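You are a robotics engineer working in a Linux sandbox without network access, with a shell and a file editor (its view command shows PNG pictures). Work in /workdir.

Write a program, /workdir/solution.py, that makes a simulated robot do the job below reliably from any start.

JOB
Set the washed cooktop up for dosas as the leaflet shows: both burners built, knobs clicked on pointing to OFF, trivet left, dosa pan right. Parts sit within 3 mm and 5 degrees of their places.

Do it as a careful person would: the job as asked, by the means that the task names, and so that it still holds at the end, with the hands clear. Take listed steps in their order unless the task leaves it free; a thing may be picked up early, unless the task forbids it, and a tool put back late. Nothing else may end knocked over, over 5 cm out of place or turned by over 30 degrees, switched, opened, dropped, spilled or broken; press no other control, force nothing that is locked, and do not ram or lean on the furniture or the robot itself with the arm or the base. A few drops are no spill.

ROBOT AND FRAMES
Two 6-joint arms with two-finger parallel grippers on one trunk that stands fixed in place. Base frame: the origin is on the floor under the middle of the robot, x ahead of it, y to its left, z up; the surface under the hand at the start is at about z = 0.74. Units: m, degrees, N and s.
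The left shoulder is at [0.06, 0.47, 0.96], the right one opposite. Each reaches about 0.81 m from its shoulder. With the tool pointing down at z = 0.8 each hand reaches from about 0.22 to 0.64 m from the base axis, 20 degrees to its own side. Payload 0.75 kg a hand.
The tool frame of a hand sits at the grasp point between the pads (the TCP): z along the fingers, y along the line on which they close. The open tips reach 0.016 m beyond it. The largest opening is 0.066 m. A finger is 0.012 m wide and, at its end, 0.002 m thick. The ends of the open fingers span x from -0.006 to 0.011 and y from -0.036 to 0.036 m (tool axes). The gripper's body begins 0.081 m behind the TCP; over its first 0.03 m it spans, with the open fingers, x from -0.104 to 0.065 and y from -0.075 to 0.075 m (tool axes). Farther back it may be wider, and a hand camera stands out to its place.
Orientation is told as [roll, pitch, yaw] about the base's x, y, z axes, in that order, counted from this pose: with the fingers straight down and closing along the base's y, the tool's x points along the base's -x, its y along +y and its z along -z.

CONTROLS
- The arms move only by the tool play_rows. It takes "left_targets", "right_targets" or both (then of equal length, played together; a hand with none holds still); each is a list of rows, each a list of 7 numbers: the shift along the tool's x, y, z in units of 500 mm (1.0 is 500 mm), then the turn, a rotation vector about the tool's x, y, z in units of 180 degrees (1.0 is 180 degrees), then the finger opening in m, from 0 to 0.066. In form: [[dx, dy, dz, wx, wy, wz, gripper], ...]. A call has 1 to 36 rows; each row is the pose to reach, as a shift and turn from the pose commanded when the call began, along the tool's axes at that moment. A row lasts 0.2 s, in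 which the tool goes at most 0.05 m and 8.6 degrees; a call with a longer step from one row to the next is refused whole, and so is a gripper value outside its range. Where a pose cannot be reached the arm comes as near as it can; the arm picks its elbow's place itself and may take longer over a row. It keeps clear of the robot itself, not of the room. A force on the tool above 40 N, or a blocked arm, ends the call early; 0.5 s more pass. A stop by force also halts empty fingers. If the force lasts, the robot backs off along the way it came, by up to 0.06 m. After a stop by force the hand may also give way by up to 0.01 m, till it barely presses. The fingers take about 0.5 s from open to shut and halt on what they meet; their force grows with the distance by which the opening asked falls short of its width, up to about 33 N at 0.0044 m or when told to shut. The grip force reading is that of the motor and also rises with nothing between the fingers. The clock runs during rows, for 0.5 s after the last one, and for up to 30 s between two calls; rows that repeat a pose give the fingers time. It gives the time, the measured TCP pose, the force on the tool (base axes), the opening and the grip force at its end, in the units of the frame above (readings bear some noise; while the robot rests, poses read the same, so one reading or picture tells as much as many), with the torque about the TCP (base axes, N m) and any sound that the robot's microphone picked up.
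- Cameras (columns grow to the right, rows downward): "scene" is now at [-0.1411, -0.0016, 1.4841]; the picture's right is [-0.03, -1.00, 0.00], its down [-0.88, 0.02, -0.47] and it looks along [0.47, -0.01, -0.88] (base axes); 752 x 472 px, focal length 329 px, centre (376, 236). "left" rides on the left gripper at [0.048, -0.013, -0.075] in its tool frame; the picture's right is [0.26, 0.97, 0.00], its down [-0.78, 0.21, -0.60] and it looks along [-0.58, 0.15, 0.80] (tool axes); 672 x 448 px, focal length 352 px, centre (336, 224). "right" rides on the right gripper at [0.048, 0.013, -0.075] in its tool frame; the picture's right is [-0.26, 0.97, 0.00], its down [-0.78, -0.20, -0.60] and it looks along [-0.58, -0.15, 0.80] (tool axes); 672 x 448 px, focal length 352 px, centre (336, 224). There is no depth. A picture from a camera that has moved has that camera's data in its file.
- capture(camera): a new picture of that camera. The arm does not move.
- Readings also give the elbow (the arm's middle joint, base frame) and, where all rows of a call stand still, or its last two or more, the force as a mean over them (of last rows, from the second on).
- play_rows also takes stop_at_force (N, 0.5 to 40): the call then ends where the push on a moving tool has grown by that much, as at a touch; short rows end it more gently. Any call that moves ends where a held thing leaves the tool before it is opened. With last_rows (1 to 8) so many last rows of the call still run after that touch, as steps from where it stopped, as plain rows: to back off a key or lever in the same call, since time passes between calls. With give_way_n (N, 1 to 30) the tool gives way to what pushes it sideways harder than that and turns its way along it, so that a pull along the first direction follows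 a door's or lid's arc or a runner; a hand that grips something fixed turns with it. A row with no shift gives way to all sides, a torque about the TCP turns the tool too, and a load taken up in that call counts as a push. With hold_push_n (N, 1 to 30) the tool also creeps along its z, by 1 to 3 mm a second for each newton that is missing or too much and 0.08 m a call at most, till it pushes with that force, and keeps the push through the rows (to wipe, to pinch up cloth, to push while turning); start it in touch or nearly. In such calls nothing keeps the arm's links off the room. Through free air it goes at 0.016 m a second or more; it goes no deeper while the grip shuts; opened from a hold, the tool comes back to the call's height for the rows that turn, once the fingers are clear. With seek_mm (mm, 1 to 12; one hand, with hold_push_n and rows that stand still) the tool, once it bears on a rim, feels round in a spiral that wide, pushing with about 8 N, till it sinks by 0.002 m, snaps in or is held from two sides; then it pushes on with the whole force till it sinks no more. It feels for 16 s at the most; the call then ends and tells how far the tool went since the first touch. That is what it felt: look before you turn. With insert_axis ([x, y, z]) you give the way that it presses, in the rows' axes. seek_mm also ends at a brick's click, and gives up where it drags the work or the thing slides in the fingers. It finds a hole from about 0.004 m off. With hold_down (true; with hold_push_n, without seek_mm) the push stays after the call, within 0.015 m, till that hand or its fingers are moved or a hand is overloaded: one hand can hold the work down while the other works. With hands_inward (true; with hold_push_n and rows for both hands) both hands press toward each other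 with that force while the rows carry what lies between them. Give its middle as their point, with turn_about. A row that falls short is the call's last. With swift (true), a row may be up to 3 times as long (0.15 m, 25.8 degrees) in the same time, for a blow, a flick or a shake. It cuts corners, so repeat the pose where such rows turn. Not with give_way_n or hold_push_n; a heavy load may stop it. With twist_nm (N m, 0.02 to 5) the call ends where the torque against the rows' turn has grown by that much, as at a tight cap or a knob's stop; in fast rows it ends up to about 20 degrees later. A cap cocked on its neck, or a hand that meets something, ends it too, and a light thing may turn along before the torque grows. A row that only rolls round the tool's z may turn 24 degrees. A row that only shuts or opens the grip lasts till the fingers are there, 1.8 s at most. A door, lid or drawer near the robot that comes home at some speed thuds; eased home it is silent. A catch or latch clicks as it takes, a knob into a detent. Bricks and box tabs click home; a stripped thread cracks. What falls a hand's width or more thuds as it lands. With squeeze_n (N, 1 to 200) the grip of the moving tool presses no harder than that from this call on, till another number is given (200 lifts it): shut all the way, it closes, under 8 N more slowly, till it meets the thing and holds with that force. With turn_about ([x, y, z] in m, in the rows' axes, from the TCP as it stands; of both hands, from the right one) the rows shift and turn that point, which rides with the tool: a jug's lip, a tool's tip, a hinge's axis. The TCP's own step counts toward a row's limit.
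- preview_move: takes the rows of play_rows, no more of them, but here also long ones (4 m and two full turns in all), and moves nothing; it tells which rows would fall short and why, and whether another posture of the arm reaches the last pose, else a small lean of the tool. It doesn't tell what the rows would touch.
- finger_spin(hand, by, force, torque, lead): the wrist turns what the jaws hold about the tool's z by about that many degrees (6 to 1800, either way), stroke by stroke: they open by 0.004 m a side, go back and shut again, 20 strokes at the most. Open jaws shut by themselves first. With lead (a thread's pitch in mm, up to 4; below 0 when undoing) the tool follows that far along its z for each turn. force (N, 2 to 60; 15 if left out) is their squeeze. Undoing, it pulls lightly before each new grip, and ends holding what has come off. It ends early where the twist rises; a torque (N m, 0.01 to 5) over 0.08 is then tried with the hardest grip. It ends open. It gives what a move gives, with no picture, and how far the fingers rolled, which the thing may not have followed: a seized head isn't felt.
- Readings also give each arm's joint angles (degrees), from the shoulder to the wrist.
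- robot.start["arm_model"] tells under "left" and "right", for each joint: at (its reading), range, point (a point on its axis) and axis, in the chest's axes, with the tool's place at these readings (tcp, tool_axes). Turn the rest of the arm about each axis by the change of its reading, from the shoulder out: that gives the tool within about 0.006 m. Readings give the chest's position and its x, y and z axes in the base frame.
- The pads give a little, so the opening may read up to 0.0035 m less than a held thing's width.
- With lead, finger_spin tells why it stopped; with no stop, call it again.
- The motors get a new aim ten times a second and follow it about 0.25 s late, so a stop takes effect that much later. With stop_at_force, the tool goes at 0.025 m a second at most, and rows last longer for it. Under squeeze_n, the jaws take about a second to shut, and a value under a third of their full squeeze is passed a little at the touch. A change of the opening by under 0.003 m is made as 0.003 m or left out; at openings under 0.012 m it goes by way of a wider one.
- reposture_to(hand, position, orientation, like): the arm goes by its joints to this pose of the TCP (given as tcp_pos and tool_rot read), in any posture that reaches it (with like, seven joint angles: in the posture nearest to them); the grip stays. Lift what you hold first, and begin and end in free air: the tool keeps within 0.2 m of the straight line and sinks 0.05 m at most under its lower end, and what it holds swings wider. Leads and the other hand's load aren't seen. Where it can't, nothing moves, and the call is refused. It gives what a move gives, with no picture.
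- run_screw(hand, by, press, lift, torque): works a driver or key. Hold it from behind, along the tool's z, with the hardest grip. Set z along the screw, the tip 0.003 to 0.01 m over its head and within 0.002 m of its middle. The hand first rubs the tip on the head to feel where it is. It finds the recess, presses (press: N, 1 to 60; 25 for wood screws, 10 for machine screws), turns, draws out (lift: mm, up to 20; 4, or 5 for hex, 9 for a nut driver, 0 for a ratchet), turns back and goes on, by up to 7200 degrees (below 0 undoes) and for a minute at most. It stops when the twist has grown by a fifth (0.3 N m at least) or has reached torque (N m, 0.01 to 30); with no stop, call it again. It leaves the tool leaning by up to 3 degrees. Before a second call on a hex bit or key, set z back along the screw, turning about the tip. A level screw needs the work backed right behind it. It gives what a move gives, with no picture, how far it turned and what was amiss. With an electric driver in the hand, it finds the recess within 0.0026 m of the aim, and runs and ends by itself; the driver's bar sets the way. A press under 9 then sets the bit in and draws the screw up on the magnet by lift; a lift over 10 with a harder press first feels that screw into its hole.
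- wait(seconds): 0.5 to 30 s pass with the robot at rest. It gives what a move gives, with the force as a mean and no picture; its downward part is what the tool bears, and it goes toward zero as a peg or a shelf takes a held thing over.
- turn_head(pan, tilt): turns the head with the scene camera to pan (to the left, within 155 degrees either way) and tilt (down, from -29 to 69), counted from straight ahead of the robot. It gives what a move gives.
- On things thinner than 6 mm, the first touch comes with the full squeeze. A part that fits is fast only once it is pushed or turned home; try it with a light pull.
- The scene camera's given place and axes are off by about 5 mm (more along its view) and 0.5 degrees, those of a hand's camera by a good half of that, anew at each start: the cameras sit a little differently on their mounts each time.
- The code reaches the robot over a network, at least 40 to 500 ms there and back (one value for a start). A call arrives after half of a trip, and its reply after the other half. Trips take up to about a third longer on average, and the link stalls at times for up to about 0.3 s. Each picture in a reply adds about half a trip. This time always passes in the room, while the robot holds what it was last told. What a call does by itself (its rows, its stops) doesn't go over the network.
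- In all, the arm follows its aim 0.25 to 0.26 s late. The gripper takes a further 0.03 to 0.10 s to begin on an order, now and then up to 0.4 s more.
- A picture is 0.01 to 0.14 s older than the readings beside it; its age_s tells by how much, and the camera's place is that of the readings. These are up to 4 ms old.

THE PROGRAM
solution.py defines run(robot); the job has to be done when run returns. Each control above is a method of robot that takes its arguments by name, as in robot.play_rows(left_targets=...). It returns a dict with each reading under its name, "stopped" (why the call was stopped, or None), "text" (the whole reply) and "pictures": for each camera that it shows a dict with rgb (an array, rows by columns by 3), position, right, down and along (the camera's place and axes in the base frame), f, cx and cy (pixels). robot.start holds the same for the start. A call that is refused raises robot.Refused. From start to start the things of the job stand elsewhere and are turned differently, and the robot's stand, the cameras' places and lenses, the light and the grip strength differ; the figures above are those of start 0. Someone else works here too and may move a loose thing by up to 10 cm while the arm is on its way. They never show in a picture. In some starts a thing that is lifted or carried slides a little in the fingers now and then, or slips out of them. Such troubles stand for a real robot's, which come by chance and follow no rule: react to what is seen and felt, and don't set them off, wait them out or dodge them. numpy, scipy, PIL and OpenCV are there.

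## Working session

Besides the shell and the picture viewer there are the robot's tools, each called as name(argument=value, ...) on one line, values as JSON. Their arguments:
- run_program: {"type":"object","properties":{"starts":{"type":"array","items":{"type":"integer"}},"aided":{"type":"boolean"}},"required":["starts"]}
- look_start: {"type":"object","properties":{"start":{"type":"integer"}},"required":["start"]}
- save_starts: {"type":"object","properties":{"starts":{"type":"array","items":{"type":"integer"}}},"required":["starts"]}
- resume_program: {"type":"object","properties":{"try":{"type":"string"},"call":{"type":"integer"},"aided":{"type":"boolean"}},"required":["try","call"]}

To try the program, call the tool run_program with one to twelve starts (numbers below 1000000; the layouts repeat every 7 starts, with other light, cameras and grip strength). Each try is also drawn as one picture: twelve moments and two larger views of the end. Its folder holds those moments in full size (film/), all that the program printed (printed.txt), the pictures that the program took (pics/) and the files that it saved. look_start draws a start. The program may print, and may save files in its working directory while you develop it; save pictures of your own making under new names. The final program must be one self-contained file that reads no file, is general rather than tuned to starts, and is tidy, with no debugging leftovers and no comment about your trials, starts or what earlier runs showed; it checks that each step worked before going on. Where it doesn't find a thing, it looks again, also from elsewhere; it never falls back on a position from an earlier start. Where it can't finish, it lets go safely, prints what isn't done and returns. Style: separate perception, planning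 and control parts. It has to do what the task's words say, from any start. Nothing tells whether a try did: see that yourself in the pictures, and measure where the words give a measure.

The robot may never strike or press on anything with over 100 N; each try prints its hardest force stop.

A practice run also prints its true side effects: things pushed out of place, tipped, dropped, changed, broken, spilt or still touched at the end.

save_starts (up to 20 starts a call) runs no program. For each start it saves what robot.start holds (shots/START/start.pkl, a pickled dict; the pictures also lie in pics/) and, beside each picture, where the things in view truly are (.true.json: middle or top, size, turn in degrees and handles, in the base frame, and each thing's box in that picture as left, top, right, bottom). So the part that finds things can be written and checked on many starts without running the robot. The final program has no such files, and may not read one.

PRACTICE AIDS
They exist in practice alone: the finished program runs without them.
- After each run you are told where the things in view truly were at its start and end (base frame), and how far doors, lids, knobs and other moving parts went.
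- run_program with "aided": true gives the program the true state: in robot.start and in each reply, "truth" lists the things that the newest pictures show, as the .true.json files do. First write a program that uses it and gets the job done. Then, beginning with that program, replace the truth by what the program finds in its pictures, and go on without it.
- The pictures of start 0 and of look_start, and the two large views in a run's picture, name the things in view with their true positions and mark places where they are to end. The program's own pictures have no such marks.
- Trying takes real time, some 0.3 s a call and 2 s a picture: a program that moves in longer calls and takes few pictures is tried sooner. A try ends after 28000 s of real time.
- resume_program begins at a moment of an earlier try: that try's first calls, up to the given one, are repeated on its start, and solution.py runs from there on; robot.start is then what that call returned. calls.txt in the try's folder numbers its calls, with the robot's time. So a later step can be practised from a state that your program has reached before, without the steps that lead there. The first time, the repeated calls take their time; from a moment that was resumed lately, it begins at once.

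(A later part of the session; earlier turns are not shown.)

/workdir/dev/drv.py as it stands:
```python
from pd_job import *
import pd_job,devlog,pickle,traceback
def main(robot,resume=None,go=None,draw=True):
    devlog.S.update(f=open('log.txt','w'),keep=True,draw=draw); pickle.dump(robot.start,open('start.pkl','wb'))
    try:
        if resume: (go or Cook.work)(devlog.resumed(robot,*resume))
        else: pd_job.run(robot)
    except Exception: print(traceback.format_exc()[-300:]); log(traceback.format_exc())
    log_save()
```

View /workdir/tmp/a.png

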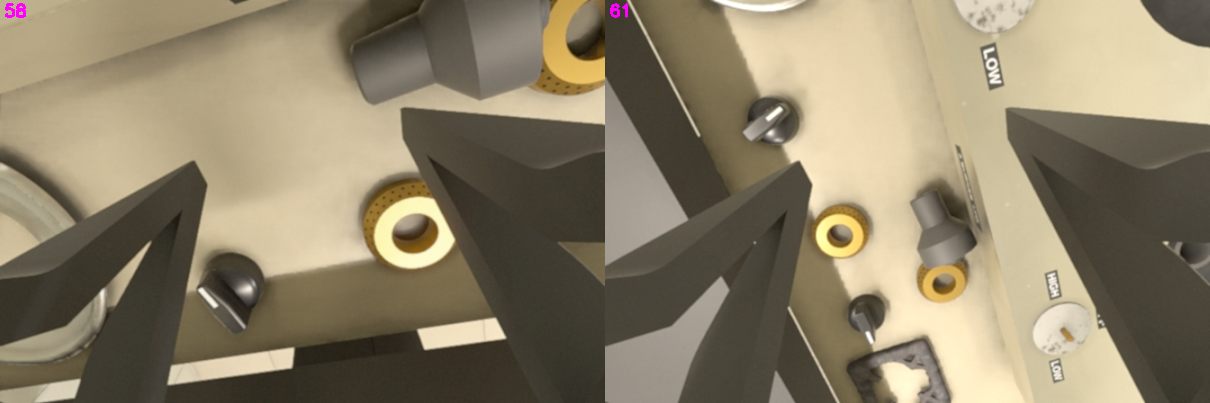

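```bash
cd /workdir; sed -n '/^class Part/,/^class Tray/p' dev/p4_shapes.py; sed -n '/^class Cooktop/,/def outline/p' dev/p4_shapes.py; grep -n "def way_out" -A14 dev/p7_paths.py; ls runs/090_start90/*.pkl; cat tmp/t_topple.py
```

```text
class Part:
    """A loose part. A search tries it at `scan_turns`; `least_support` of its outline has to show.
    Once it has been found, another turn of it has to fit better by `least_lead` to be believed.
    `askew` is the spread of its pose where it has fallen onto others."""
    period, roughness, scan_turns, least_support, least_lead = 0, 0.0, (0,), 0.45, 0.025
    askew = spread((0, 0, 5), (5, 5, 0))

    @property
    def guises(self):
        """The ways in which it can come to rest, upright first."""
        return [self]

    @cached_property
    def height(self):
        return max(hull[:, 2].max() for hull in self.hulls)

    @cached_property
    def skin(self):
        return np.unique(np.vstack(self.hulls).round(5), axis=0)

    @cached_property
    def radius(self):
        return np.hypot(*self.skin[:, :2].T).max()


class Cup(Part):
    name = "burner cup"
    BODY = Lathe([(0, 0), (15, 0), (15, 30.2), (28.7, 45.1), (28.7, 64.7), (10.9, 64.7), (10.9, 69.8), (9.5, 72.2),
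                  (0, 72.2)], rims=(1, 3, 4, 5, 6))
    BORE = circle(0.0078, 0.0722, 1)
    hulls = [drum((15, 0), (15, 30)), drum((15, 30), (29, 45), (29, 65)), drum((11, 65), (11, 72.5))]

    @property
    def guises(self):
        return [Cup(), ToppledCup()]

    def outline(self, eye):
        body = self.BODY.outline(eye, 0)
        return Outline.join([body, self.BORE]) if eye[2] > self.BORE.points[0, 2] else body


class ToppledCup(Cup):
    """A cup that lies on its side, its top toward +x."""
    period, scan_turns = 360, range(0, 360, 20)
    hulls = [apply(CUP_ON_ITS_SIDE, hull) for hull in Cup.hulls]

    def outline(self, eye):
        return Cup().outline(apply(inverse(CUP_ON_ITS_SIDE), eye)).moved(CUP_ON_ITS_SIDE)


class Crown(Part):
    name, roughness = "burner crown", 0.6 * MM
    BODY = Lathe([(14, 0), (29, 0), (29, 8.2), (23.3, 15.8), (13.6, 15.8)], rims=range(5))
    hulls = [drum((29, 0), (29, 8.1), (23.2, 15.8))]

    def outline(self, eye):
        edges = self.BODY.outline(eye, -1, YELLOW, inner_weight=0.25)
        outer = edges[edges.channel == YELLOW]
        return Outline.join([edges, Outline.of(outer.points, outer.tangent, outer.out, 0)])


class Knob(Part):
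    """Its pointer shows along x; glare on the fin can hide it."""
    name, period, scan_turns, least_lead = "knob", 360, range(0, 360, 30), 0.1
    SKIRT = Lathe([(0, 0), (21.5, 0), (20, 13.8), (8, 18.8), (0, 18.8)], rims=(1, 2))
    FIN = np.array([(20, -3.1), (20, 3.1), (0, 5.7), (-19.4, 5.2), (-19.4, -5.2), (0, -5.7)]) * MM
    TOP = 0.0323
    POINTER = rectangle(0.0037, 0.019, -0.0016, 0.0016, TOP, -1, weight=1.5, trim=0.3 * MM)
    hulls = [drum((22.4, 0), (21, 15)), np.vstack([np.c_[FIN, np.full(6, 0.015)], np.c_[FIN, np.full(6, TOP)]])]

    def outline(self, eye):
        skirt = self.SKIRT.outline(eye, 1, inner_weight=0)
        crossing = skirt.points + (eye - skirt.points) * (0.022 - skirt.points[:, 2:]) / (eye[2] - skirt.points[:, 2:])
        behind_fin = (np.abs(crossing[:, :2]) < (0.028, 0.011)).all(1)
        fin = Outline.join(prism(self.FIN, 0.015, self.TOP, eye, 1))
        clear = ~self.SKIRT.pierced(fin.points, fin.points - eye) & (fin.points[:, 2] > 0.017)
        return Outline.join([skirt[~behind_fin & (skirt.weight > 0)], fin[clear], self.POINTER])


class Tray(Part):
class Cooktop:
    """Its origin lies on the top, halfway between the burners; x points to the back."""
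    name, period, height, roughness, least_support = "cooktop", 360, 0.0, 0.0, 0.5
    ABOVE_TABLE = 0.0937
    BURNER_Y, DIAL_X, WELL_RADIUS = 0.135, -0.1657, 0.0834
    FRONT, BACK, HALF_WIDTH = -0.2047, 0.1258, 0.2698
    SOCKET_TOP, DIAL_TOP = -0.0428, 0.0019
    LABELS = ((0.037, 0.0), (0.0, 0.0459), (-0.012, -0.0449))
    hulls = [block((FRONT, BACK), (-HALF_WIDTH, HALF_WIDTH), (0,))]
    SURROUNDINGS = (block((0.18, 0.4), (-0.24, 0.24), (0.06,)), block((0.21, 0.4), (-0.24, 0.24), (0.32,)),
                    block((0.39, 0.6), (-1.2, 1.2), (0.6,)), block((0.073, 0.085), (0.27, 0.292), (-0.037,)))

    def __init__(self):
        lines = [rectangle(self.FRONT, self.BACK, -self.HALF_WIDTH, self.HALF_WIDTH, 0, 0, weight=0.25, step=3 * MM)]
        sockets = []
        for y in (-self.BURNER_Y, self.BURNER_Y):
            lines.append(circle(self.WELL_RADIUS, 0, 1, centre=(0, y), step=2 * MM))
            lines.append(circle(0.0265, self.DIAL_TOP, -1, centre=(self.DIAL_X, y), weight=0.5))
            for label_x, label_y in np.add(self.LABELS, (self.DIAL_X, y)):
                lines.append(rectangle(label_x - 0.0054, label_x + 0.0054, label_y - 0.0139, label_y + 0.0139,
                                       0.0002, 1))
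            sockets += [circle(radius, self.SOCKET_TOP, sign, centre=(0, y), weight=0.5)
                        for radius, sign in ((0.024, -1), (0.0184, 1))]
        self.top, self.sockets = Outline.join(lines), Outline.join(sockets)

    def outline(self, eye):
159:def way_out(relief, shape, part_pose):
160-    """The least shift that eases a part off the table and out from under and beside whatever stands higher."""
161-    points = apply(part_pose, shape.skin) + EASE
162-    for distance in np.arange(0, 0.041, 0.005) if part_pose[2, 3] < relief.heights.min() + 0.02 else ():
163-        shifts = [distance * rot_z(heading)[:, 0] for heading in range(0, 360, 20)]
164-        clear = [shift for shift in shifts if relief.above(points + shift, 0.0075).min() > 0]
165-        if clear:
166-            return clear[np.argmax(np.array(clear) @ np.mean(clear, axis=0))] + EASE
167-    return EASE
168-
169-
170-def tool_facing(heading, tilt, spin):
171-    """Tool axes with the fingers leaning by `tilt` toward `heading`, then rolled by `spin`."""
172-    return rot_z(heading) @ rot_y(-tilt) @ rot_z(spin) @ FINGERS_DOWN
173-
runs/090_start90/log.pkl
runs/090_start90/start.pkl
runs/090_start90/state_031.pkl
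runs/090_start90/state_053.pkl
import sys; sys.path.insert(0,'/workdir/dev')
from drv import *
import glob
CK=[('068_start4',208),('068_start4',354),('068_start5',192),('068_start6',212),('068_start6',360)]
def go(c):
    for p in c.world.parts:
        if p.pose is None: p.fallen=True
    for place in c.places[:2]: c.fill(place)
    c.clear_hands()
def run(robot):
    def t(ck): return pickle.load(open('/workdir/runs/%s/state_%03d.pkl'%ck,'rb'))[1].link.readings['time_s']
    ck=min(CK,key=lambda ck:abs(t(ck)-robot.start['time_s'])); print(ck,t(ck),robot.start['time_s'])
    main(robot,ck,go,draw=True)
```

```bash
cd /workdir; ls; wc -l dev/p*.py; cat dev/p8_grips.py
```

```text
dev
final.py
pics
runs
shots
solution.py
start0
tmp
versions
   119 dev/p0_geometry.py
   354 dev/p1_edges.py
    59 dev/p2_gripper.py
    63 dev/p3_kinematics.py
   223 dev/p4_shapes.py
   225 dev/p5_world.py
   123 dev/p6_search.py
   195 dev/p7_paths.py
   225 dev/p8_grips.py
   146 dev/p8b_pan.py
   207 dev/p9_arm.py
   169 dev/pa_looks.py
   307 dev/pb_hands.py
   315 dev/pc_pan.py
   219 dev/pd_job.py
  2949 total
from p7_paths import *  #dev

# ======================================================================================
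# Planning 2: which hand takes a part, how, and where it puts it.
# ======================================================================================

HALF_TIP = 0.0048
NEAR, FAR = 0.04, 0.12  # how far the hand stands back from a grip to look at the part


@dataclass
class Grip:
    """Tool poses in a part's frame: those it goes through in `taking` the part, the one it has while `holding` it,
    and those for `leaving` it, from the first touch on. It holds at the gap `width`; it comes and goes with `opening`."""
    taking: list
    holding: np.ndarray
    leaving: list
    width: float
    opening: float
    cost: float

    def turned(self, angle):
        spin = flat_pose(0, 0, 0, angle)
        return replace(self, taking=[spin @ tool for tool in self.taking], holding=spin @ self.holding,
                       leaving=[spin @ tool for tool in self.leaving])


def backed(tool, distance):
    return shifted(tool, -distance * tool[:3, 2])


def grips(point, heading, width, opening, tilts, lean=0.0, depth=0.0, cost=0.0):
    """Grips across `heading`, tilted about the closing line and leaning along it; lengths in mm.
    The fingertips go `depth` past the point or, with no depth, down to its height."""
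    found = []
    for tilt in tilts:
        for spin in (0, 180):
            axes = rot_z(heading) @ rot_x(lean) @ tool_facing(0, tilt, spin)
            tip = np.multiply(point, MM) + (depth * MM * axes[:, 2] if depth else HALF_TIP * abs(axes[2, 0]) * UP)
            tool = pose(tip - axes @ FINGERTIP, axes)
            found.append(Grip([tool], tool, [tool], width * MM, opening * MM, cost + (tilt / 25) ** 2))
    return found


def tray_grips(spin):
    """A tray's inner lip lies flat on the table. Rocking about the inner fingertip raises that side of the tray and
    works the lip up the pad. A tray hangs square to the fingers, so a hand that has to tilt to reach its place
    lands it on one edge and lets it swing flat between the fingers."""
    def raising(x, z, angle):
        return hinge(np.array([x, 0, z]) * MM, rot_y(-angle))

    def taking(tilt):
        tool = grips((68, 0, 0), 90, 43, 52, (tilt,))[spin].holding
        return [raising(46.5, 0, angle) @ tool for angle in np.linspace(0, 23, 7)]

    def leaving(tilt):
        lip, rim, edge = apply(landed, np.array([(46.5, 0, 2), (89.5, 0, 10.5), (0, -87 * np.sign(tilt), 9)]) * MM)
        swings = [hinge(lip, turn(unit(rim - lip) * angle * DEG)) for angle in np.linspace(tilt, 0, 5 if tilt else 1)]
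        creep = np.array([0, 0.11 * MM * tilt, 0])
        return [shifted(swings[0] @ landed @ holding, edge - apply(swing, edge) - creep) for swing in swings]

    holding = grips((66.5, 0, 7), 90, 43, 52, (0,), lean=-17, depth=11.2)[spin].holding @ pose((1.5 * MM, 0, 0))
    landed = raising(-88, 12, 3.5)
    takings = [(taking(tilt), (tilt / 7) ** 2) for tilt in (0, -5, 5, -10, 10)]
    leavings = [(leaving(tilt), (tilt / 20) ** 2) for tilt in range(-30, 31, 5)]
    return [Grip(take, holding, leave, 43 * MM, 52 * MM, first + last)
            for take, first in takings for leave, last in leavings]


def well_grips(tilt):
    """In a well there is room under a tray's lip, and the outer fingertip rests on the cooktop.
    The tray may swing square to the fingers, so it is lowered as if it were hinged on its low edge."""
    arc = [np.array([0, 87 * np.sign(tilt) * (math.cos(angle) - 1), 87 * abs(math.sin(angle)) + 1.5]) * MM
           for angle in np.linspace(tilt, 0, 5) * DEG]
    return [replace(grip, leaving=[shifted(grip.holding, step) for step in arc])
            for grip in grips((66.5, 0, 3.3), 90, 43, 52, (tilt,), lean=-17)]


def cup_grips(tilts):
    return grips((0, 0, 55), 0, 57.4, 66, tilts, depth=10)


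GRIPS = {
    Cup: cup_grips(range(0, 41, 5)),
    ToppledCup: [replace(grip, taking=[CUP_ON_ITS_SIDE @ flat_pose(0, 0, 0, roll) @ grip.holding],
                         cost=((tilt - 50) / 25) ** 2 + (roll / 15) ** 2)
                 for tilt in range(30, 86, 5) for grip in cup_grips([tilt]) for roll in range(-30, 31, 15)],
    Crown: grips((0, 0, 0.5), 0, 56.8, 66, range(0, 36, 5)),
    Knob: grips((0, 0, 20.5), 0, 12, 24, range(-24, 25, 8)) + [
        grip for heading in range(0, 180, 15) for grip in grips((0, 0, 2), heading, 42, 54, (-20, 0, 20), cost=6)],
    Tray: tray_grips(0) + tray_grips(1),
    Support: grips((71, 0, 24), 90, 53.5, 66, range(-30, 31, 6), depth=12),
    Trivet: [grip for point, heading in (((48.2, -7, 0.5), 90), ((-48.4, -6, 0.5), 90), ((0, 42.7, 0.5), 0),
                                         ((0, -42.8, 0.5), 0))
             for grip in grips(point, heading, 17, 29, range(-24, 25, 8))],
}
RESEATING = [grip for tilt in range(-40, 41, 5) for grip in well_grips(tilt)]
# The open fingers go down on either side of the cup, into the tray's hole, and push its lip to and fro.
CENTRING = [replace(grip, taking=[grip.holding, shifted(grip.holding, (0.018, 0, 0))])
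            for grip in grips((3, 0, -6.5), 0, 66, 66, range(0, 46, 5))]


def centring_stroke(tool, way):
    """How far the open fingers go this way until they touch the lip of a tray that sits in the frame's middle."""
    points = apply(tool, finger_points(OPEN, np.linspace(0, 0.3, 35)))
    points = points[points[:, 2] < max(Tray.LIP_TOP, points[:, 2].min() + MM)]
    aside = points @ np.cross(way, UP)
    return (np.sqrt(np.maximum(Tray.HOLE ** 2 - aside ** 2, 0)) - points @ way).min()


def room(relief, tool, opening):
    """How near the gripper comes to anything, but for its fingertips to what lies under them."""
    body, fingers = apply(tool, BODY), apply(tool, finger_points(opening))
    for berth in (0.0175, 0.0125, 0.0075, 0.005, 0.0025):
        if relief.above(body, berth).min() > berth and relief.above(fingers, berth).min() > -0.008:
            return berth
    return 0.0


def posture_cost(joints):
    """Prefers postures far from the joints' ends and with a bent elbow, which is the steadier."""
    margin = joint_margin(joints)
    return np.inf if margin < 1 else (max(12 - margin, 0) / 6) ** 2 + (max(58 - joints[ELBOW], 0) / 14) ** 2


def stance_cost(hand, relief, tools, opening):
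    """How awkward it is to come to the first of these tool poses and to leave from the last; infinite if impossible."""
    cost = posture_cost(hand.joints_for(tools[0]))
    if np.isfinite(cost):
        cost = (cost + posture_cost(hand.joints_for(shifted(tools[-1], 0.04 * UP)))) / 2
    if not np.isfinite(cost):
        return np.inf
    tools = [backed(tools[0], NEAR), backed(tools[0], NEAR / 2), *tools[:-2:3], *tools[-2:]]
    leg = leg_through(hand, tools)
    if leg is None or min(map(joint_margin, leg)) < 0:
        return np.inf
    least = min(room(relief, tool, opening) for tool in tools)
    return cost + (0.01 / least) ** 2 if least else np.inf


@dataclass
class Move:
    hand: Hand
    grip: Grip
    goal: np.ndarray
    cost: float


class Stances:
    """For a part's pose: the cheapest of its like turns for each hand and grip, as (cost, turn)."""

    def __init__(self, relief, shape, part_pose):
        self.relief, self.shape, self.pose, self.known = relief, shape, part_pose, {}
        self.eased = shifted(part_pose, way_out(relief, shape, part_pose))

    def cost(self, hand, grip, tools):
        placed = [*(self.pose @ tools), self.eased @ tools[-1]]
        return stance_cost(hand, self.relief, placed, grip.opening)

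    def best(self, hand, grip, taking):
        tools = grip.taking if taking else grip.leaving[::-1]
        key = (hand, np.array(tools).tobytes())
            self.known[key] = min((self.cost(hand, grip, flat_pose(0, 0, 0, angle) @ tools), angle)
                                  for angle in range(0, 360, self.shape.period or 10))


def best_move(hands, source, target):
    """The cheapest way to bring a part from one pose to another with a single grip."""
    best = Move(None, None, None, np.inf)
    for hand in hands:
        if max(norm(end.pose[:3, 3] - hand.linkage.shoulder) for end in (source, target)) > 0.85:
            continue
        for grip in GRIPS[type(source.shape)]:
            leaving, last_turn = target.best(hand, grip, taking=False)
            if grip.cost + leaving < best.cost:
                taking, first_turn = source.best(hand, grip, taking=True)
                if grip.cost + leaving + taking < best.cost:
                    goal = target.pose @ flat_pose(0, 0, 0, last_turn - first_turn)
                    best = Move(hand, grip.turned(first_turn), goal, grip.cost + leaving + taking)
    return best


def plan_move(world, part, goal, stopovers, detour=6.0):
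    """The next move toward the goal: straight there, or to a stopover for another grip or the other hand."""
    relief, hands, upright = Relief(world, [part]), world.hands.values(), part.shape.guises[0]
    source, target = Stances(relief, part.shape, part.pose), Stances(relief, upright, goal)
    best = best_move(hands, source, target)
    for stopover in stopovers if best.cost > detour + 4 else ():
        middle = Stances(relief, upright, stopover)
        first = best_move(hands, source, middle)
        if first.cost + detour < best.cost:
            cost = first.cost + detour + best_move(hands, middle, target).cost
            best = replace(first, cost=cost) if cost < best.cost else best
    return best if np.isfinite(best.cost) else None


def cheapest(moves):
    return min((move for move in moves if np.isfinite(move.cost)), key=lambda move: move.cost, default=None)


def plan_reseating(world, tray, goal):
    """The best hand and grip for lifting a tray out of its well. Off the middle, its rim drops into the well
    and catches there; on the opposite side it stands high enough to be gripped."""
    relief, off, moves = Relief(world, [tray]), (inverse(goal) @ tray.pose)[:3, 3] * [1, 1, 0], []
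    for hand, grip, angle in product(world.hands.values(), RESEATING, range(-180, 180, 10)):
        grip = grip.turned(math.atan2(off[1], off[0]) / DEG + angle)
        grip.taking = [shifted(grip.holding, off)]
        costs = [stance_cost(hand, relief, goal @ tools, grip.opening) for tools in (grip.taking, grip.leaving[::-1])]
        moves.append(Move(hand, grip, goal, grip.cost + sum(costs) + (angle / 40) ** 2))
    return cheapest(moves)


def plan_adjustment(world, part, goal):
    """The best hand and grip for shifting a part that already lies close to its goal."""
    kind = type(part.shape)
    stances = Stances(Relief(world, world.parts), part.shape, goal) if kind is Tray else Stances(
        Relief(world, [part]), part.shape, part.pose)
    turned = yaw_of(inverse(goal) @ part.pose)
    like, moves = turned - wrap(turned, kind.period) if kind.period else 0, []
    for hand, grip in product(world.hands.values(), CENTRING if kind is Tray else GRIPS[kind]):
        cost, angle = stances.best(hand, grip, taking=True)
        moves.append(Move(hand, grip.turned(angle), goal @ flat_pose(0, 0, 0, like), grip.cost + cost))
    return cheapest(moves)
```

```bash
cd /workdir; cat dev/pd_job.py
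```

```text
from pc_pan import *  #dev

# ======================================================================================
# The job.
# ======================================================================================


@dataclass(eq=False)
class Place:
    """Where the leaflet wants a part: on which side (1 is left), and its pose in the cooktop's frame."""
    kind: type
    side: int
    x: float
    z: float
    yaw: float
    part: Thing = None
    pushes: int = 0

    @property
    def seat(self):
        return flat_pose(self.x, self.side * Cooktop.BURNER_Y, self.z, self.yaw)

    @property
    def name(self):
        return ("left " if self.side > 0 else "right ") + self.kind.name


def leaflet():
    """The places in the leaflet's order."""
    steps = ((Cup, (1, -1), 0, -0.0699, 0), (Tray, (1, -1), 0, -0.0109, 0), (Crown, (1, -1), 0, -0.004, 0),
             (Knob, (1, -1), Cooktop.DIAL_X, 0.004, 0), (Support, (-1, 1), 0, 0.001, 45),
             (Trivet, (1,), 0, 0.0283, -90), (Pan, (-1,), 0, 0.0323, -65))
    return [Place(kind, side, x, z, yaw) for kind, sides, x, z, yaw in steps for side in sides]


# Shares of what the job allows. Parts that others are put on may still be nudged, so they need more margin.
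AIMED_MISFIT = {Cup: 0.85, Tray: 0.52, Crown: 0.85, Knob: 0.85, Support: 0.7, Trivet: 0.78, Pan: 0.8}


class Cook(PanHandler):
    TRIES = 20
    STOPOVER_X = -0.148

    def __init__(self, robot):
        self.places = leaflet()
        super().__init__(robot, [place.kind() for place in sorted(self.places, key=lambda place: -place.kind().radius)])

    def below(self, place, kind):
        return next(other for other in self.places if other.kind is kind and other.side == place.side)

    def misfit(self, place):
        """How far the part is from its place, as a share of what the job allows. Heights are seen less well."""
        miss, period = inverse(self.world.cooktop.pose @ place.seat) @ place.part.pose, place.kind.period
        yaw = wrap(yaw_of(miss), period) if period else 0
        distance = math.hypot(*miss[:2, 3], max(abs(miss[2, 3]) - 0.5 * MM, 0))
        return max(distance / (3 * MM), lean_of(miss) / 5, abs(yaw) / 5)

    def close_by(self, place):
        return norm((place.part.pose - self.world.cooktop.pose @ place.seat)[:3, 3]) < 0.11

    def choose(self, place):
        """The free part of the right kind that lies farthest to the place's side."""
        free = [part for part in self.world.parts if isinstance(part.shape, place.kind) and part not in self.seated]
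        for _ in range(2):
            if any(part.pose is None for part in free):
                self.survey(free)
        free = [part for part in free if part.pose is not None]
        if not free:
            raise Impasse(f"no {place.kind.name} is to be found")
        near = [part for part in free if norm((part.pose - self.world.cooktop.pose @ place.seat)[:2, 3]) < 0.03]
        return near[0] if near else max(free, key=lambda part: place.side * part.pose[1, 3])

    def tray_offset(self, place):
        tray = self.below(place, Tray)
        return (tray.part.pose - self.world.cooktop.pose @ tray.seat)[:3, 3] * [1, 1, 0]

    def aim_for(self, place):
        """The place's pose. A support goes down close round its tray, so it gives way a little to that."""
        goal = self.world.cooktop.pose @ place.seat
        return shifted(goal, 0.3 * self.tray_offset(place)) if place.kind is Support else goal

    def ways(self, place, goal):
        """The ways to move a part toward its goal, the gentlest first, each as a method and its plan."""
        world, part, period = self.world, place.part, place.kind.period
        if place.kind is Tray and self.close_by(place):
            place.pushes += 1
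            if norm((part.pose - goal)[:2, 3]) < 5.5 * MM and place.pushes < 5:
                yield self.centre, plan_adjustment(world, part, goal)
            place.pushes = 0
            yield self.reseat, plan_reseating(world, part, goal)
        elif place.kind in (Knob, Support, Trivet) and self.misfit(place) < 2.7:
            if place.kind is Support and norm(off := self.tray_offset(place)) > 1.8 * MM:
                around_tray_and_back = (off, -Support.CLEARANCE * unit(off))
                yield partial(self.adjust, via=around_tray_and_back), plan_adjustment(world, part, shifted(goal, -0.3 * off))
            yield self.adjust, plan_adjustment(world, part, goal)
        stopovers = [world.cooktop.pose @ flat_pose(self.STOPOVER_X, 0, 0, yaw)
                     for yaw in range(0, period or 1, max(15, period // 12))]
        yield self.deliver, plan_move(world, part, goal, stopovers)

    def bring(self, place):
        """Makes one move that brings the part to its place, or nearer to it."""
        part, cooktop, goal = place.part, self.world.cooktop.pose, self.aim_for(place)
        if place.kind is Pan:
            return (self.adjust_pan if part.pose[2, 3] > cooktop[2, 3] else self.move_pan)(part, goal)
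        for method, move in self.ways(place, goal):
            if move is not None:
                log("=====", place.name, move.hand.name, "" if method == self.deliver else "adjust", getattr(method, "__name__", "shove"), "tilt", 180 - lean_of(move.grip.taking[0]), 180 - lean_of(move.grip.leaving[0]), "w", move.grip.width / MM, "cost", move.cost, "goal", (inverse(cooktop) @ move.goal)[:3, 3] / MM, yaw_of(inverse(cooktop) @ move.goal))  #dev
                return method(self.arm_of(move.hand), part, inverse(cooktop) @ move.goal, move.grip)
        self.miss(part)
        raise Setback(f"no grip on the {part.shape.name} is in reach")

    def deliver(self, arm, part, seat, grip):
        """Takes a part and puts it on its seat, trying again while the hand still has it. At last it is laid aside,
        unless it is a tray, which would be hard to pick up there."""
        self.take(arm, part, grip)
        aside = [] if isinstance(part.shape, Tray) else [flat_pose(self.STOPOVER_X, 0, 0, yaw_of(seat))]
        for seat in [seat] * 3 + aside:
            try:
                return self.put(arm, part, seat, grip)
            except Setback:
                log("SETBACK in put", why(), arm.gap / MM)  #dev
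                if part.holder is None:
                    raise
                self.link.call("wait", seconds=0.5)
                if not self.holds(arm, grip):
                    if norm((arm.tool @ part.pose - self.world.cooktop.pose @ seat)[:3, 3]) > 0.03:
                        raise
                    return self.let_go(arm, part, seat, grip)
                arm.load = WEIGHT[type(part.shape)]
                arm.glide(shifted(arm.tool, 0.02 * UP), SLOW)
                self.world.loosen(part, slack(part.pose, *PLAY[type(part.shape)]))
        raise Setback(f"the {part.shape.name} doesn't go onto its place")

    def sits(self, place, allowed):
        """Looks whether the part is in its place, and a support's tray still is."""
        view = self.verify(place.part)
        log_misfit(self, place)  #dev
        if place.kind is Knob:
            return place.part in self.clicked
        if place.kind is Support:
            tray = self.below(place, Tray)
            self.world.loosen(tray.part, leeway(tray.kind, (2, 2, 0), 0, 0))
            self.world.observe(view, tray.part)
            log_misfit(self, tray)  #dev
            return max(self.misfit(place), self.misfit(tray)) < allowed
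        return self.misfit(place) < allowed

    def accept(self, place):
        """Cups and crowns serve as landmarks from now on; their sockets leave them little play."""
        self.seated.add(place.part)
        if place.kind in (Cup, Crown):
            seat = self.world.cooktop.pose @ place.seat
            where = shifted(seat, (place.part.pose - seat)[:3, 3] * [0.5, 0.5, 0])
            self.world.put(place.part, where, leeway(place.kind, (0.35, 0.35, 0.05), 0.05, 0))

    def fill(self, place):
        """Works on a place until its part is seen to sit there. The longer that takes, the less margin is asked."""
        allowed = AIMED_MISFIT[place.kind]
        for _ in range(self.TRIES):
            try:
                place.part = self.choose(place)
                if self.close_by(place):
                    if self.sits(place, allowed):
                        return self.accept(place)
                    allowed = min(allowed + 0.05, 0.92)
                self.bring(place)
            except Setback:
                log("SETBACK", why())  #dev
                self.let_go_of_all()
        raise Impasse(f"the {place.name} doesn't come to sit in its place")

    def let_go_of_all(self):
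        for arm in self.arms:
            self.back_off(arm)

    def set_up(self):
        self.find_cooktop()
        for arm in self.arms:
            self.calibrate(arm)
        self.survey(self.world.parts)

    def recheck(self, place):
        """Looks at a part again after the work on the others, and puts it right if it has been moved."""
        with suppress(Setback):
            self.verify(place.part)
            log_misfit(self, place)  #dev
        if place.part.pose is None or self.misfit(place) > 0.92:
            self.seated.discard(place.part)
            self.fill(place)

    def work(self):
        for place in self.places:
            checkpoint(self)  #dev
            if place.part not in self.seated:
                self.fill(place)
        self.recheck(next(place for place in self.places if place.kind is Trivet))

    def clear_hands(self):
        self.let_go_of_all()
        for arm in self.arms:
            with suppress(Setback):
                self.park(arm)

    def left_undone(self):
        return [place.name for place in self.places if place.part not in self.seated or self.misfit(place) > 1]


def run(robot):
    cook = Cook(robot)
    try:
        cook.set_up()
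        cook.work()
    except Exception as trouble:
        print("Stopped:", trouble)
        import traceback; log(traceback.format_exc())  #dev
    if cook.world.cooktop.pose is not None:
        cook.clear_hands()
    undone = cook.left_undone()
    print("Not in place: " + ", ".join(undone) if undone else "The cooktop is set up for dosas.")
```

```bash
cd /workdir; cat dev/pb_hands.py
```

```text
from pa_looks import *  #dev

# ======================================================================================
# Control 3: taking a part and putting it down with one hand.
# ======================================================================================

HOVER = {Cup: 0.037, Tray: 0.012, Crown: 0.015, Knob: 0.016, Support: 0.014, Trivet: 0.012}
WEIGHT = {Cup: 1.0, Tray: 0.5, Crown: 1.0, Knob: 0.2, Support: 2.3, Trivet: 1.5}
# How far a part shifts and turns in a grip, in mm and degrees about the tool's axes.
PLAY = {Cup: ((1.5, 1.5, 2), (3, 4, 4)), Tray: ((1.5, 0.5, 1.2), (1.2, 3, 3)), Crown: ((1.5, 1.5, 2), (3, 4, 4)),
        Knob: ((1.5, 1, 2), (1.2, 3, 1)), Support: ((1.5, 1.5, 2), (3, 4, 4)), Trivet: ((1.5, 1.5, 1), (1, 1, 1.5))}
DEPTH_ERROR = 0.014  # a support or trivet in the hand is this much farther from the camera than it seems
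LIGHT_SQUEEZE, FULL_SQUEEZE = 16, 200
ROCKING_PUSH, KNOB_PUSHES = 9, (16, 23, 28, 33)


class Handler(Crew):
    def confirm(self, arm, part):
        """Makes sure that the part lies where it was thought to, and the same way round."""
        view, shape = self.snap(arm), part.shape
        if not self.spot(view, part):
            self.miss(part)
            raise Setback(f"the {shape.name} is not where it was")
        if shape.period == 360:
            found = sight(view, shape, part.pose, self.world.mask_for(view, part), head_start=shape.least_lead)
            if abs(wrap(yaw_of(found.pose) - yaw_of(part.pose))) > 20:
                self.world.put(part, found.pose, leeway(shape, (4, 4, 1), 0.5, 4))
                self.spot(view, part)
                raise Setback(f"the {shape.name} is turned another way")

    def approach(self, arm, part, grip):
        """Comes to a stop just short of the grip, looking at the part on the way."""
        def stance(back):
            return backed(part.pose @ grip.taking[0], back)

        relief = Relief(self.world, [part])
        backs = [back for back in (FAR, 0.08) if joint_margin(arm.hand.joints_for(stance(back))) > 0
                 and all(room(relief, stance(share * back), OPEN) > 0.005 for share in (1, 0.7))]
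        arm.opening = OPEN if backs else grip.opening
        for back in backs[:1]:
            self.travel(arm, stance(back))
            self.confirm(arm, part)
            arm.opening = grip.opening
            arm.glide(stance(NEAR), CARRY)
        if not backs:
            self.travel(arm, stance(NEAR))
        self.confirm(arm, part)
        if np.isinf(stance_cost(arm.hand, Relief(self.world, [part]), part.pose @ grip.taking, grip.opening)):
            raise Setback("there is no room for the grip")
        arm.settle(stance(NEAR), FINGERTIP, tolerance=1.5 * MM)

    def reach_in(self, arm, tool):
        """Goes down to a grip. Fingers that have sunk too deep could hook the part, so they are drawn up again."""
        arm.glide(shifted(tool, -1.5 * MM * UP), SLOW, free=False)
        if (arm.tool - tool)[2, 3] < -4 * MM:
            log("SETBACK too deep", (arm.tool - tool)[2, 3] / MM)  #dev
            arm.settle(tool, FINGERTIP, tolerance=2.5 * MM, height_tolerance=3 * MM)
        log("at grip", difference(tool, arm.tool) / U6, "dz", (arm.tool - tool)[2, 3] / MM)  #dev
        if difference(tool, arm.tool)[2] < -4.5 * MM:
            raise Setback("the fingers have met something")

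    def holds(self, arm, grip):
        """Whether the fingers are shut on the part, and it hasn't swung round between them since."""
        fits = abs(arm.gap - grip.width) < min(6 * MM, 0.5 * grip.width)
        return arm.opening == 0 and fits and arm.gap > arm.first_gap - 2.5 * MM

    def check_hold(self, arm, grip):
        if not self.holds(arm, grip):
            raise Setback("the grip doesn't hold")

    def rock(self, arm, part, grip):
        """Grips lightly with the fingertips pressed on the table, and rocks through the grip's poses."""
        self.reach_in(arm, part.pose @ grip.taking[0])
        arm.load = -ROCKING_PUSH
        arm.glide(shifted(part.pose @ grip.taking[0], -2 * MM * UP), CREEP, free=False)
        arm.set_opening(0, rows=6, squeeze_n=LIGHT_SQUEEZE)
        log("rock from", difference(part.pose @ grip.taking[0], arm.tool) / U6, arm.gap / MM)  #dev
        self.check_hold(arm, grip)
        start = shifted(arm.tool, -MM * UP) @ inverse(grip.taking[0])
        arm.follow([leg_through(arm.hand, start @ grip.taking)], 1.5 * CREEP, free=False)
        log("rocked", difference(part.pose @ grip.taking[-1], arm.tool) / U6, arm.gap / MM)  #dev

    def take(self, arm, part, grip):
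        world = self.world
        self.approach(arm, part, grip)
        log_truth(self, part, "before")  #dev
        if len(grip.taking) > 1:
            self.rock(arm, part, grip)
            held = inverse(grip.holding)
        else:
            self.reach_in(arm, part.pose @ grip.taking[0])
            held = inverse(arm.tool) @ part.pose @ grip.taking[0] @ inverse(grip.holding)
        arm.set_opening(0, rows=4, squeeze_n=FULL_SQUEEZE)
        log("gap", arm.gap / MM, self.link.readings[arm.name + "_gripper_force"])  #dev
        self.check_hold(arm, grip)
        aside = way_out(Relief(world, [part]), part.shape, part.pose)
        part.shape, part.fallen = part.shape.guises[0], False
        world.put(part, held, slack(held, *PLAY[type(part.shape)]), arm.hand)
        arm.load = WEIGHT[type(part.shape)]
        log("aside", aside / MM)  #dev
        steps = [0 * UP, EASE, aside + 2 * MM * UP, aside + 0.028 * UP]
        arm.follow([leg_through(arm.hand, [shifted(arm.tool, step) for step in steps])], SLOW)
        self.check_hold(arm, grip)
        self.spot(self.snap(arm), part)
        log("gap", arm.gap / MM, "in hand", difference(inverse(grip.holding), part.pose) / U6, self.link.readings[arm.name + "_contact_force"])  #dev
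        log_truth(self, part, "lifted")  #dev

    def look(self, arm, part):
        return self.spot(self.get_bearings(arm), part)

    def put(self, arm, part, seat, grip):
        """Brings the held part to a seat (in the cooktop's frame) and lets go of it."""
        world, kind = self.world, type(part.shape)
        touching = seat @ grip.leaving[0] @ inverse(grip.holding)

        def stance(height):
            return shifted(world.cooktop.pose @ touching, height * UP) @ inverse(part.pose)

        self.travel(arm, stance(HOVER[kind] + 0.02), carried=part, pace=CARRY)
        world.loosen(part, slack(part.pose, (1, 0.3, 0.7), (0.5, 0.75 * PLAY[kind][1][1], 0.5)))
        self.look(arm, part)
        log("gap", arm.gap / MM, "in hand", difference(inverse(grip.holding), part.pose) / U6, self.link.readings[arm.name + "_contact_force"])  #dev
        arm.glide(stance(HOVER[kind]), SLOW)
        world.loosen(part, slack(part.pose, 0.3, 0.3))
        self.look(arm, part)
        self.check_hold(arm, grip)
        log_truth(self, part, "hover")  #dev
        if kind is Knob and abs(seat[0, 3] - Cooktop.DIAL_X) < MM:
            self.thread(arm, part, stance, grip)
            self.click(arm, part, KNOB_PUSHES if grip.width < 0.02 else ())
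        elif kind in (Support, Trivet):
            sight = stance(0)[:3, :3] @ (part.pose - arm.hand.mount)[:3, 3]
            self.lay(arm, part, shifted(stance(0), -DEPTH_ERROR * sight * [1, 1, 0]))
        else:
            self.land(arm, part, stance, grip)
        self.snap(arm); log_truth(self, part, "down")  #dev
        self.let_go(arm, part, seat, grip)

    def land(self, arm, part, stance, grip):
        kind = type(part.shape)
        arm.settle(stance(HOVER[kind]), part.pose[:3, 3])
        landing = stance(-2 * MM) @ inverse(grip.leaving[0]) @ grip.leaving
        arm.follow([leg_through(arm.hand, [arm.tool, *landing])], SLOW if kind is Cup else CREEP, free=False)
        log("down", (arm.tool @ part.pose - landing[-1] @ part.pose)[:3, 3] / MM - 2 * UP, difference(landing[-1], arm.tool)[3:] / DEG, self.link.readings[arm.name + "_contact_force"])  #dev
        if (arm.tool @ part.pose - landing[-1] @ part.pose)[2, 3] > 9 * MM:
            raise Setback(f"the {part.shape.name} doesn't go down")
        arm.relax()

    def lay(self, arm, part, tool, height=2.5 * MM):
        """Holds the part true just over its seat, so that it settles straight down when the fingers open.
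        The lead that the arm takes on against a touch is not kept, as it would drive a finger into the part."""
        target, bias = shifted(tool, height * UP), arm.bias
        arm.glide(target, CREEP, free=False)
        arm.settle(target, part.pose[:3, 3], tolerance=0.7 * MM, height_tolerance=2 * MM, tries=6)
        arm.bias = bias
        log("laid", (arm.tool @ part.pose - tool @ part.pose)[:3, 3] / MM, difference(tool, arm.tool)[3:] / DEG)  #dev

    def thread(self, arm, knob, stance, grip):
        """Lowers a knob over its spindle, trying again a little to each side if need be, and turns it true."""
        for aside in (0 * UP, 0 * UP, *rim_points(2.2 * MM, 0, 6, arc=(0, 300))):
            arm.settle(shifted(stance(HOVER[Knob]), aside), knob.pose[:3, 3], tolerance=0.6 * MM)
            self.link.sounds = ""
            arm.glide(shifted(stance(7 * MM), aside), CREEP, free=False)
            arm.load = -4
            arm.glide(shifted(stance(2 * MM), aside), CREEP, free=False)
            log("thread", (arm.tool @ knob.pose - stance(0) @ knob.pose)[:3, 3] / MM, yaw_of(arm.tool @ inverse(stance(0))), self.link.readings[arm.name + "_contact_force"])  #dev
            on_spindle = (arm.tool @ knob.pose - stance(0) @ knob.pose)[2, 3] < 6.5 * MM
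            if not on_spindle:
                log("SETBACK in thread", aside / MM)  #dev
                arm.load = 0.0
                arm.glide(shifted(stance(HOVER[Knob]), aside), CREEP)
            self.world.loosen(knob, slack(knob.pose, 0.7, (0.7, 2, 0.7)))
            self.look(arm, knob)
            if on_spindle:
                return self.turn_true(arm, knob, stance(0) @ knob.pose)
            self.check_hold(arm, grip)
        raise Setback("the knob doesn't go onto its spindle")

    def turn_true(self, arm, knob, goal):
        """Turns a knob about its spindle until it points as the goal does."""
        for _ in range(3):
            where = arm.tool @ knob.pose
            angle = wrap(yaw_of(goal) - yaw_of(where))
            log("turn true", angle, self.link.readings[arm.name + "_wrist_torque"])  #dev
            if abs(angle) < 1:
                return
            arm.glide(hinge(where[:3, 3], rot_z(angle)) @ arm.tool, CREEP, free=False)

    def click(self, arm, knob, pushes):
        """Pushes a knob down, harder each time, until it is heard to snap on."""
        def snapped():
            return "snap" in self.link.sounds or "click" in self.link.sounds

        tool = arm.tool
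        for push in pushes:
            if not snapped():
                arm.load = -push
                arm.glide(shifted(tool, -MM * UP), CREEP, free=False)
                self.link.call("wait", seconds=0.5)
                log("press", push, (arm.tool - tool)[:3, 3] / MM, self.link.readings[arm.name + "_contact_force"], self.link.sounds)  #dev
        arm.relax()
        if snapped():
            self.clicked.add(knob)

    def let_go(self, arm, part, seat, grip):
        self.expect_at(part, seat)
        arm.set_opening(grip.opening, rows=4, squeeze_n=FULL_SQUEEZE)
        arm.load = 0.0
        arm.glide(backed(arm.tool, NEAR), SLOW)

    def expect_at(self, part, seat):
        self.world.put(part, self.world.cooktop.pose @ seat, leeway(part.shape, (3, 3, 0.6), 0.6, 3))

    def adjust(self, arm, part, seat, grip, via=()):
        """Corrects a part by what it was seen to be off from above. The slanting view from the grip is less true,
        so it only tells how far the part has been moved since. It is lifted, or slid `via` shifts from its seat."""
        world, kind = self.world, type(part.shape)
        correction = world.cooktop.pose @ seat @ inverse(part.pose)
        self.approach(arm, part, grip)
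        self.reach_in(arm, part.pose @ grip.holding)
        world.loosen(part, leeway(part.shape, 2, 1, 1))
        self.spot(self.snap(arm), part)
        goal, held = correction @ part.pose, inverse(arm.tool) @ part.pose
        log_truth(self, part, "before")  #dev
        arm.set_opening(0, rows=4, squeeze_n=FULL_SQUEEZE)
        self.check_hold(arm, grip)
        world.put(part, held, slack(held, *PLAY[kind]), arm.hand)
        if kind is not Knob and not via:
            arm.load = WEIGHT[kind]
            arm.glide(shifted(arm.tool, 5 * MM * UP), CREEP, free=False)
        self.spot(self.snap(arm), part)
        log("gap", arm.gap / MM, "moved in hand", difference(held, part.pose) / U6); log_truth(self, part, "lifted")  #dev
        if kind is Knob:
            self.link.sounds = ""
            self.turn_true(arm, part, goal)
            self.click(arm, part, KNOB_PUSHES)
        else:
            for shift in via:
                self.lay(arm, part, shifted(goal, shift) @ inverse(part.pose), 0)
                self.snap(arm); log_truth(self, part, "via")  #dev
            self.lay(arm, part, goal @ inverse(part.pose), 0 if via else 1.5 * MM)
        self.snap(arm); log_truth(self, part, "down")  #dev
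        self.let_go(arm, part, seat, grip)

    def reach_into_well(self, arm, tool, opening):
        """Goes by the cooktop alone, as a tray is not seen well from close by."""
        arm.opening = opening
        self.travel(arm, backed(self.world.cooktop.pose @ tool, NEAR))
        self.get_bearings(arm)
        arm.settle(backed(self.world.cooktop.pose @ tool, NEAR), FINGERTIP)
        self.reach_in(arm, self.world.cooktop.pose @ tool)

    def reseat(self, arm, tray, seat, grip):
        """Lifts a tray out of its well and lays it in again, without turning it."""
        self.reach_into_well(arm, seat @ grip.taking[0], grip.opening)
        arm.set_opening(0, rows=4, squeeze_n=FULL_SQUEEZE)
        log("gap", arm.gap / MM, "well"); self.snap(arm); log_truth(self, tray, "gripped")  #dev
        self.check_hold(arm, grip)
        landing = self.world.cooktop.pose @ seat @ grip.leaving
        over = shifted(landing[0], EASE)
        arm.follow([leg_through(arm.hand, [arm.tool, raised(arm.hand, arm.tool, over[2, 3]), over])], SLOW)
        arm.settle(over, FINGERTIP)
        log("gap", arm.gap / MM, "over"); self.snap(arm); log_truth(self, tray, "over")  #dev
        arm.follow([leg_through(arm.hand, [arm.tool, *landing])], CREEP, free=False)
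        log("gap", arm.gap / MM, "down"); self.snap(arm); log_truth(self, tray, "down")  #dev
        self.let_go(arm, tray, seat, grip)

    def centre(self, arm, tray, seat, grip):
        """Pushes a tray to the middle of its well, backward and then forward, with the open fingers in its hole."""
        off = (inverse(self.world.cooktop.pose) @ tray.pose - seat)[:3, 3] * [1, 1, 0]
        aimed = shifted(seat, -0.25 * off)

        def stance(shift=0):
            return self.world.cooktop.pose @ aimed @ shifted(grip.holding, shift)

        self.reach_into_well(arm, aimed @ grip.holding, OPEN)
        ahead = unit((grip.taking[1] - grip.taking[0])[:3, 3])
        for way, spare in ((-ahead, 0), (ahead, MM)):
            for share in (0.7, 0.9, 1, 1):
                here = inverse(self.world.cooktop.pose @ aimed) @ arm.tool
                gone, stroke = (here - grip.holding)[:3, 3], centring_stroke(here, way) - spare
                if stroke > 0.8 * MM:
                    level = shifted(here, -gone[2] / 2 * UP)
                    arm.glide(stance((gone @ way + share * (centring_stroke(level, way) - spare)) * way + gone[2] / 2 * UP), CREEP)
                here = inverse(self.world.cooktop.pose @ aimed) @ arm.tool; log("stroke", way @ ahead, "spare", centring_stroke(here, way) / MM, "along", (here - grip.holding)[:3, 3] @ ahead / MM, "aside", (here - grip.holding)[:3, 3] @ np.cross(UP, ahead) / MM, "z", (here - grip.holding)[2, 3] / MM)  #dev
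            self.snap(arm); log_truth(self, tray, "stroke"); log("ahead", ahead, "seat", (self.world.cooktop.pose @ seat)[:3, 3] / MM)  #dev
        arm.glide(stance(), CREEP)
        arm.glide(backed(stance(), NEAR), SLOW)
        self.expect_at(tray, seat)

    def back_off(self, arm):
        """Opens the hand, after lowering what it still holds onto whatever is under it, and draws it back."""
        for part in self.world.parts:
            if part.holder is arm.hand:
                if arm.gap > 2 * MM:
                    drop = Relief(self.world).above(apply(arm.tool @ part.pose, part.shape.skin), 0).min()
                    with suppress(Setback):
                        arm.glide(shifted(arm.tool, -max(drop, 0) * UP), SLOW, free=False)
                part.pose = arm.tool @ part.pose
                self.miss(part, fallen=True)
        arm.load, arm.bias = 0.0, np.zeros(6)
        gripped = arm.opening == 0
        if gripped:
            arm.set_opening(max(arm.gap + 0.014, arm.former_opening), rows=4, squeeze_n=FULL_SQUEEZE)
        if gripped or Relief(self.world).above(apply(arm.tool, FINGERTIP), 0.03) < 0.02:
            with suppress(Setback):
                arm.glide(backed(arm.tool, NEAR + 0.005), SLOW)
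```

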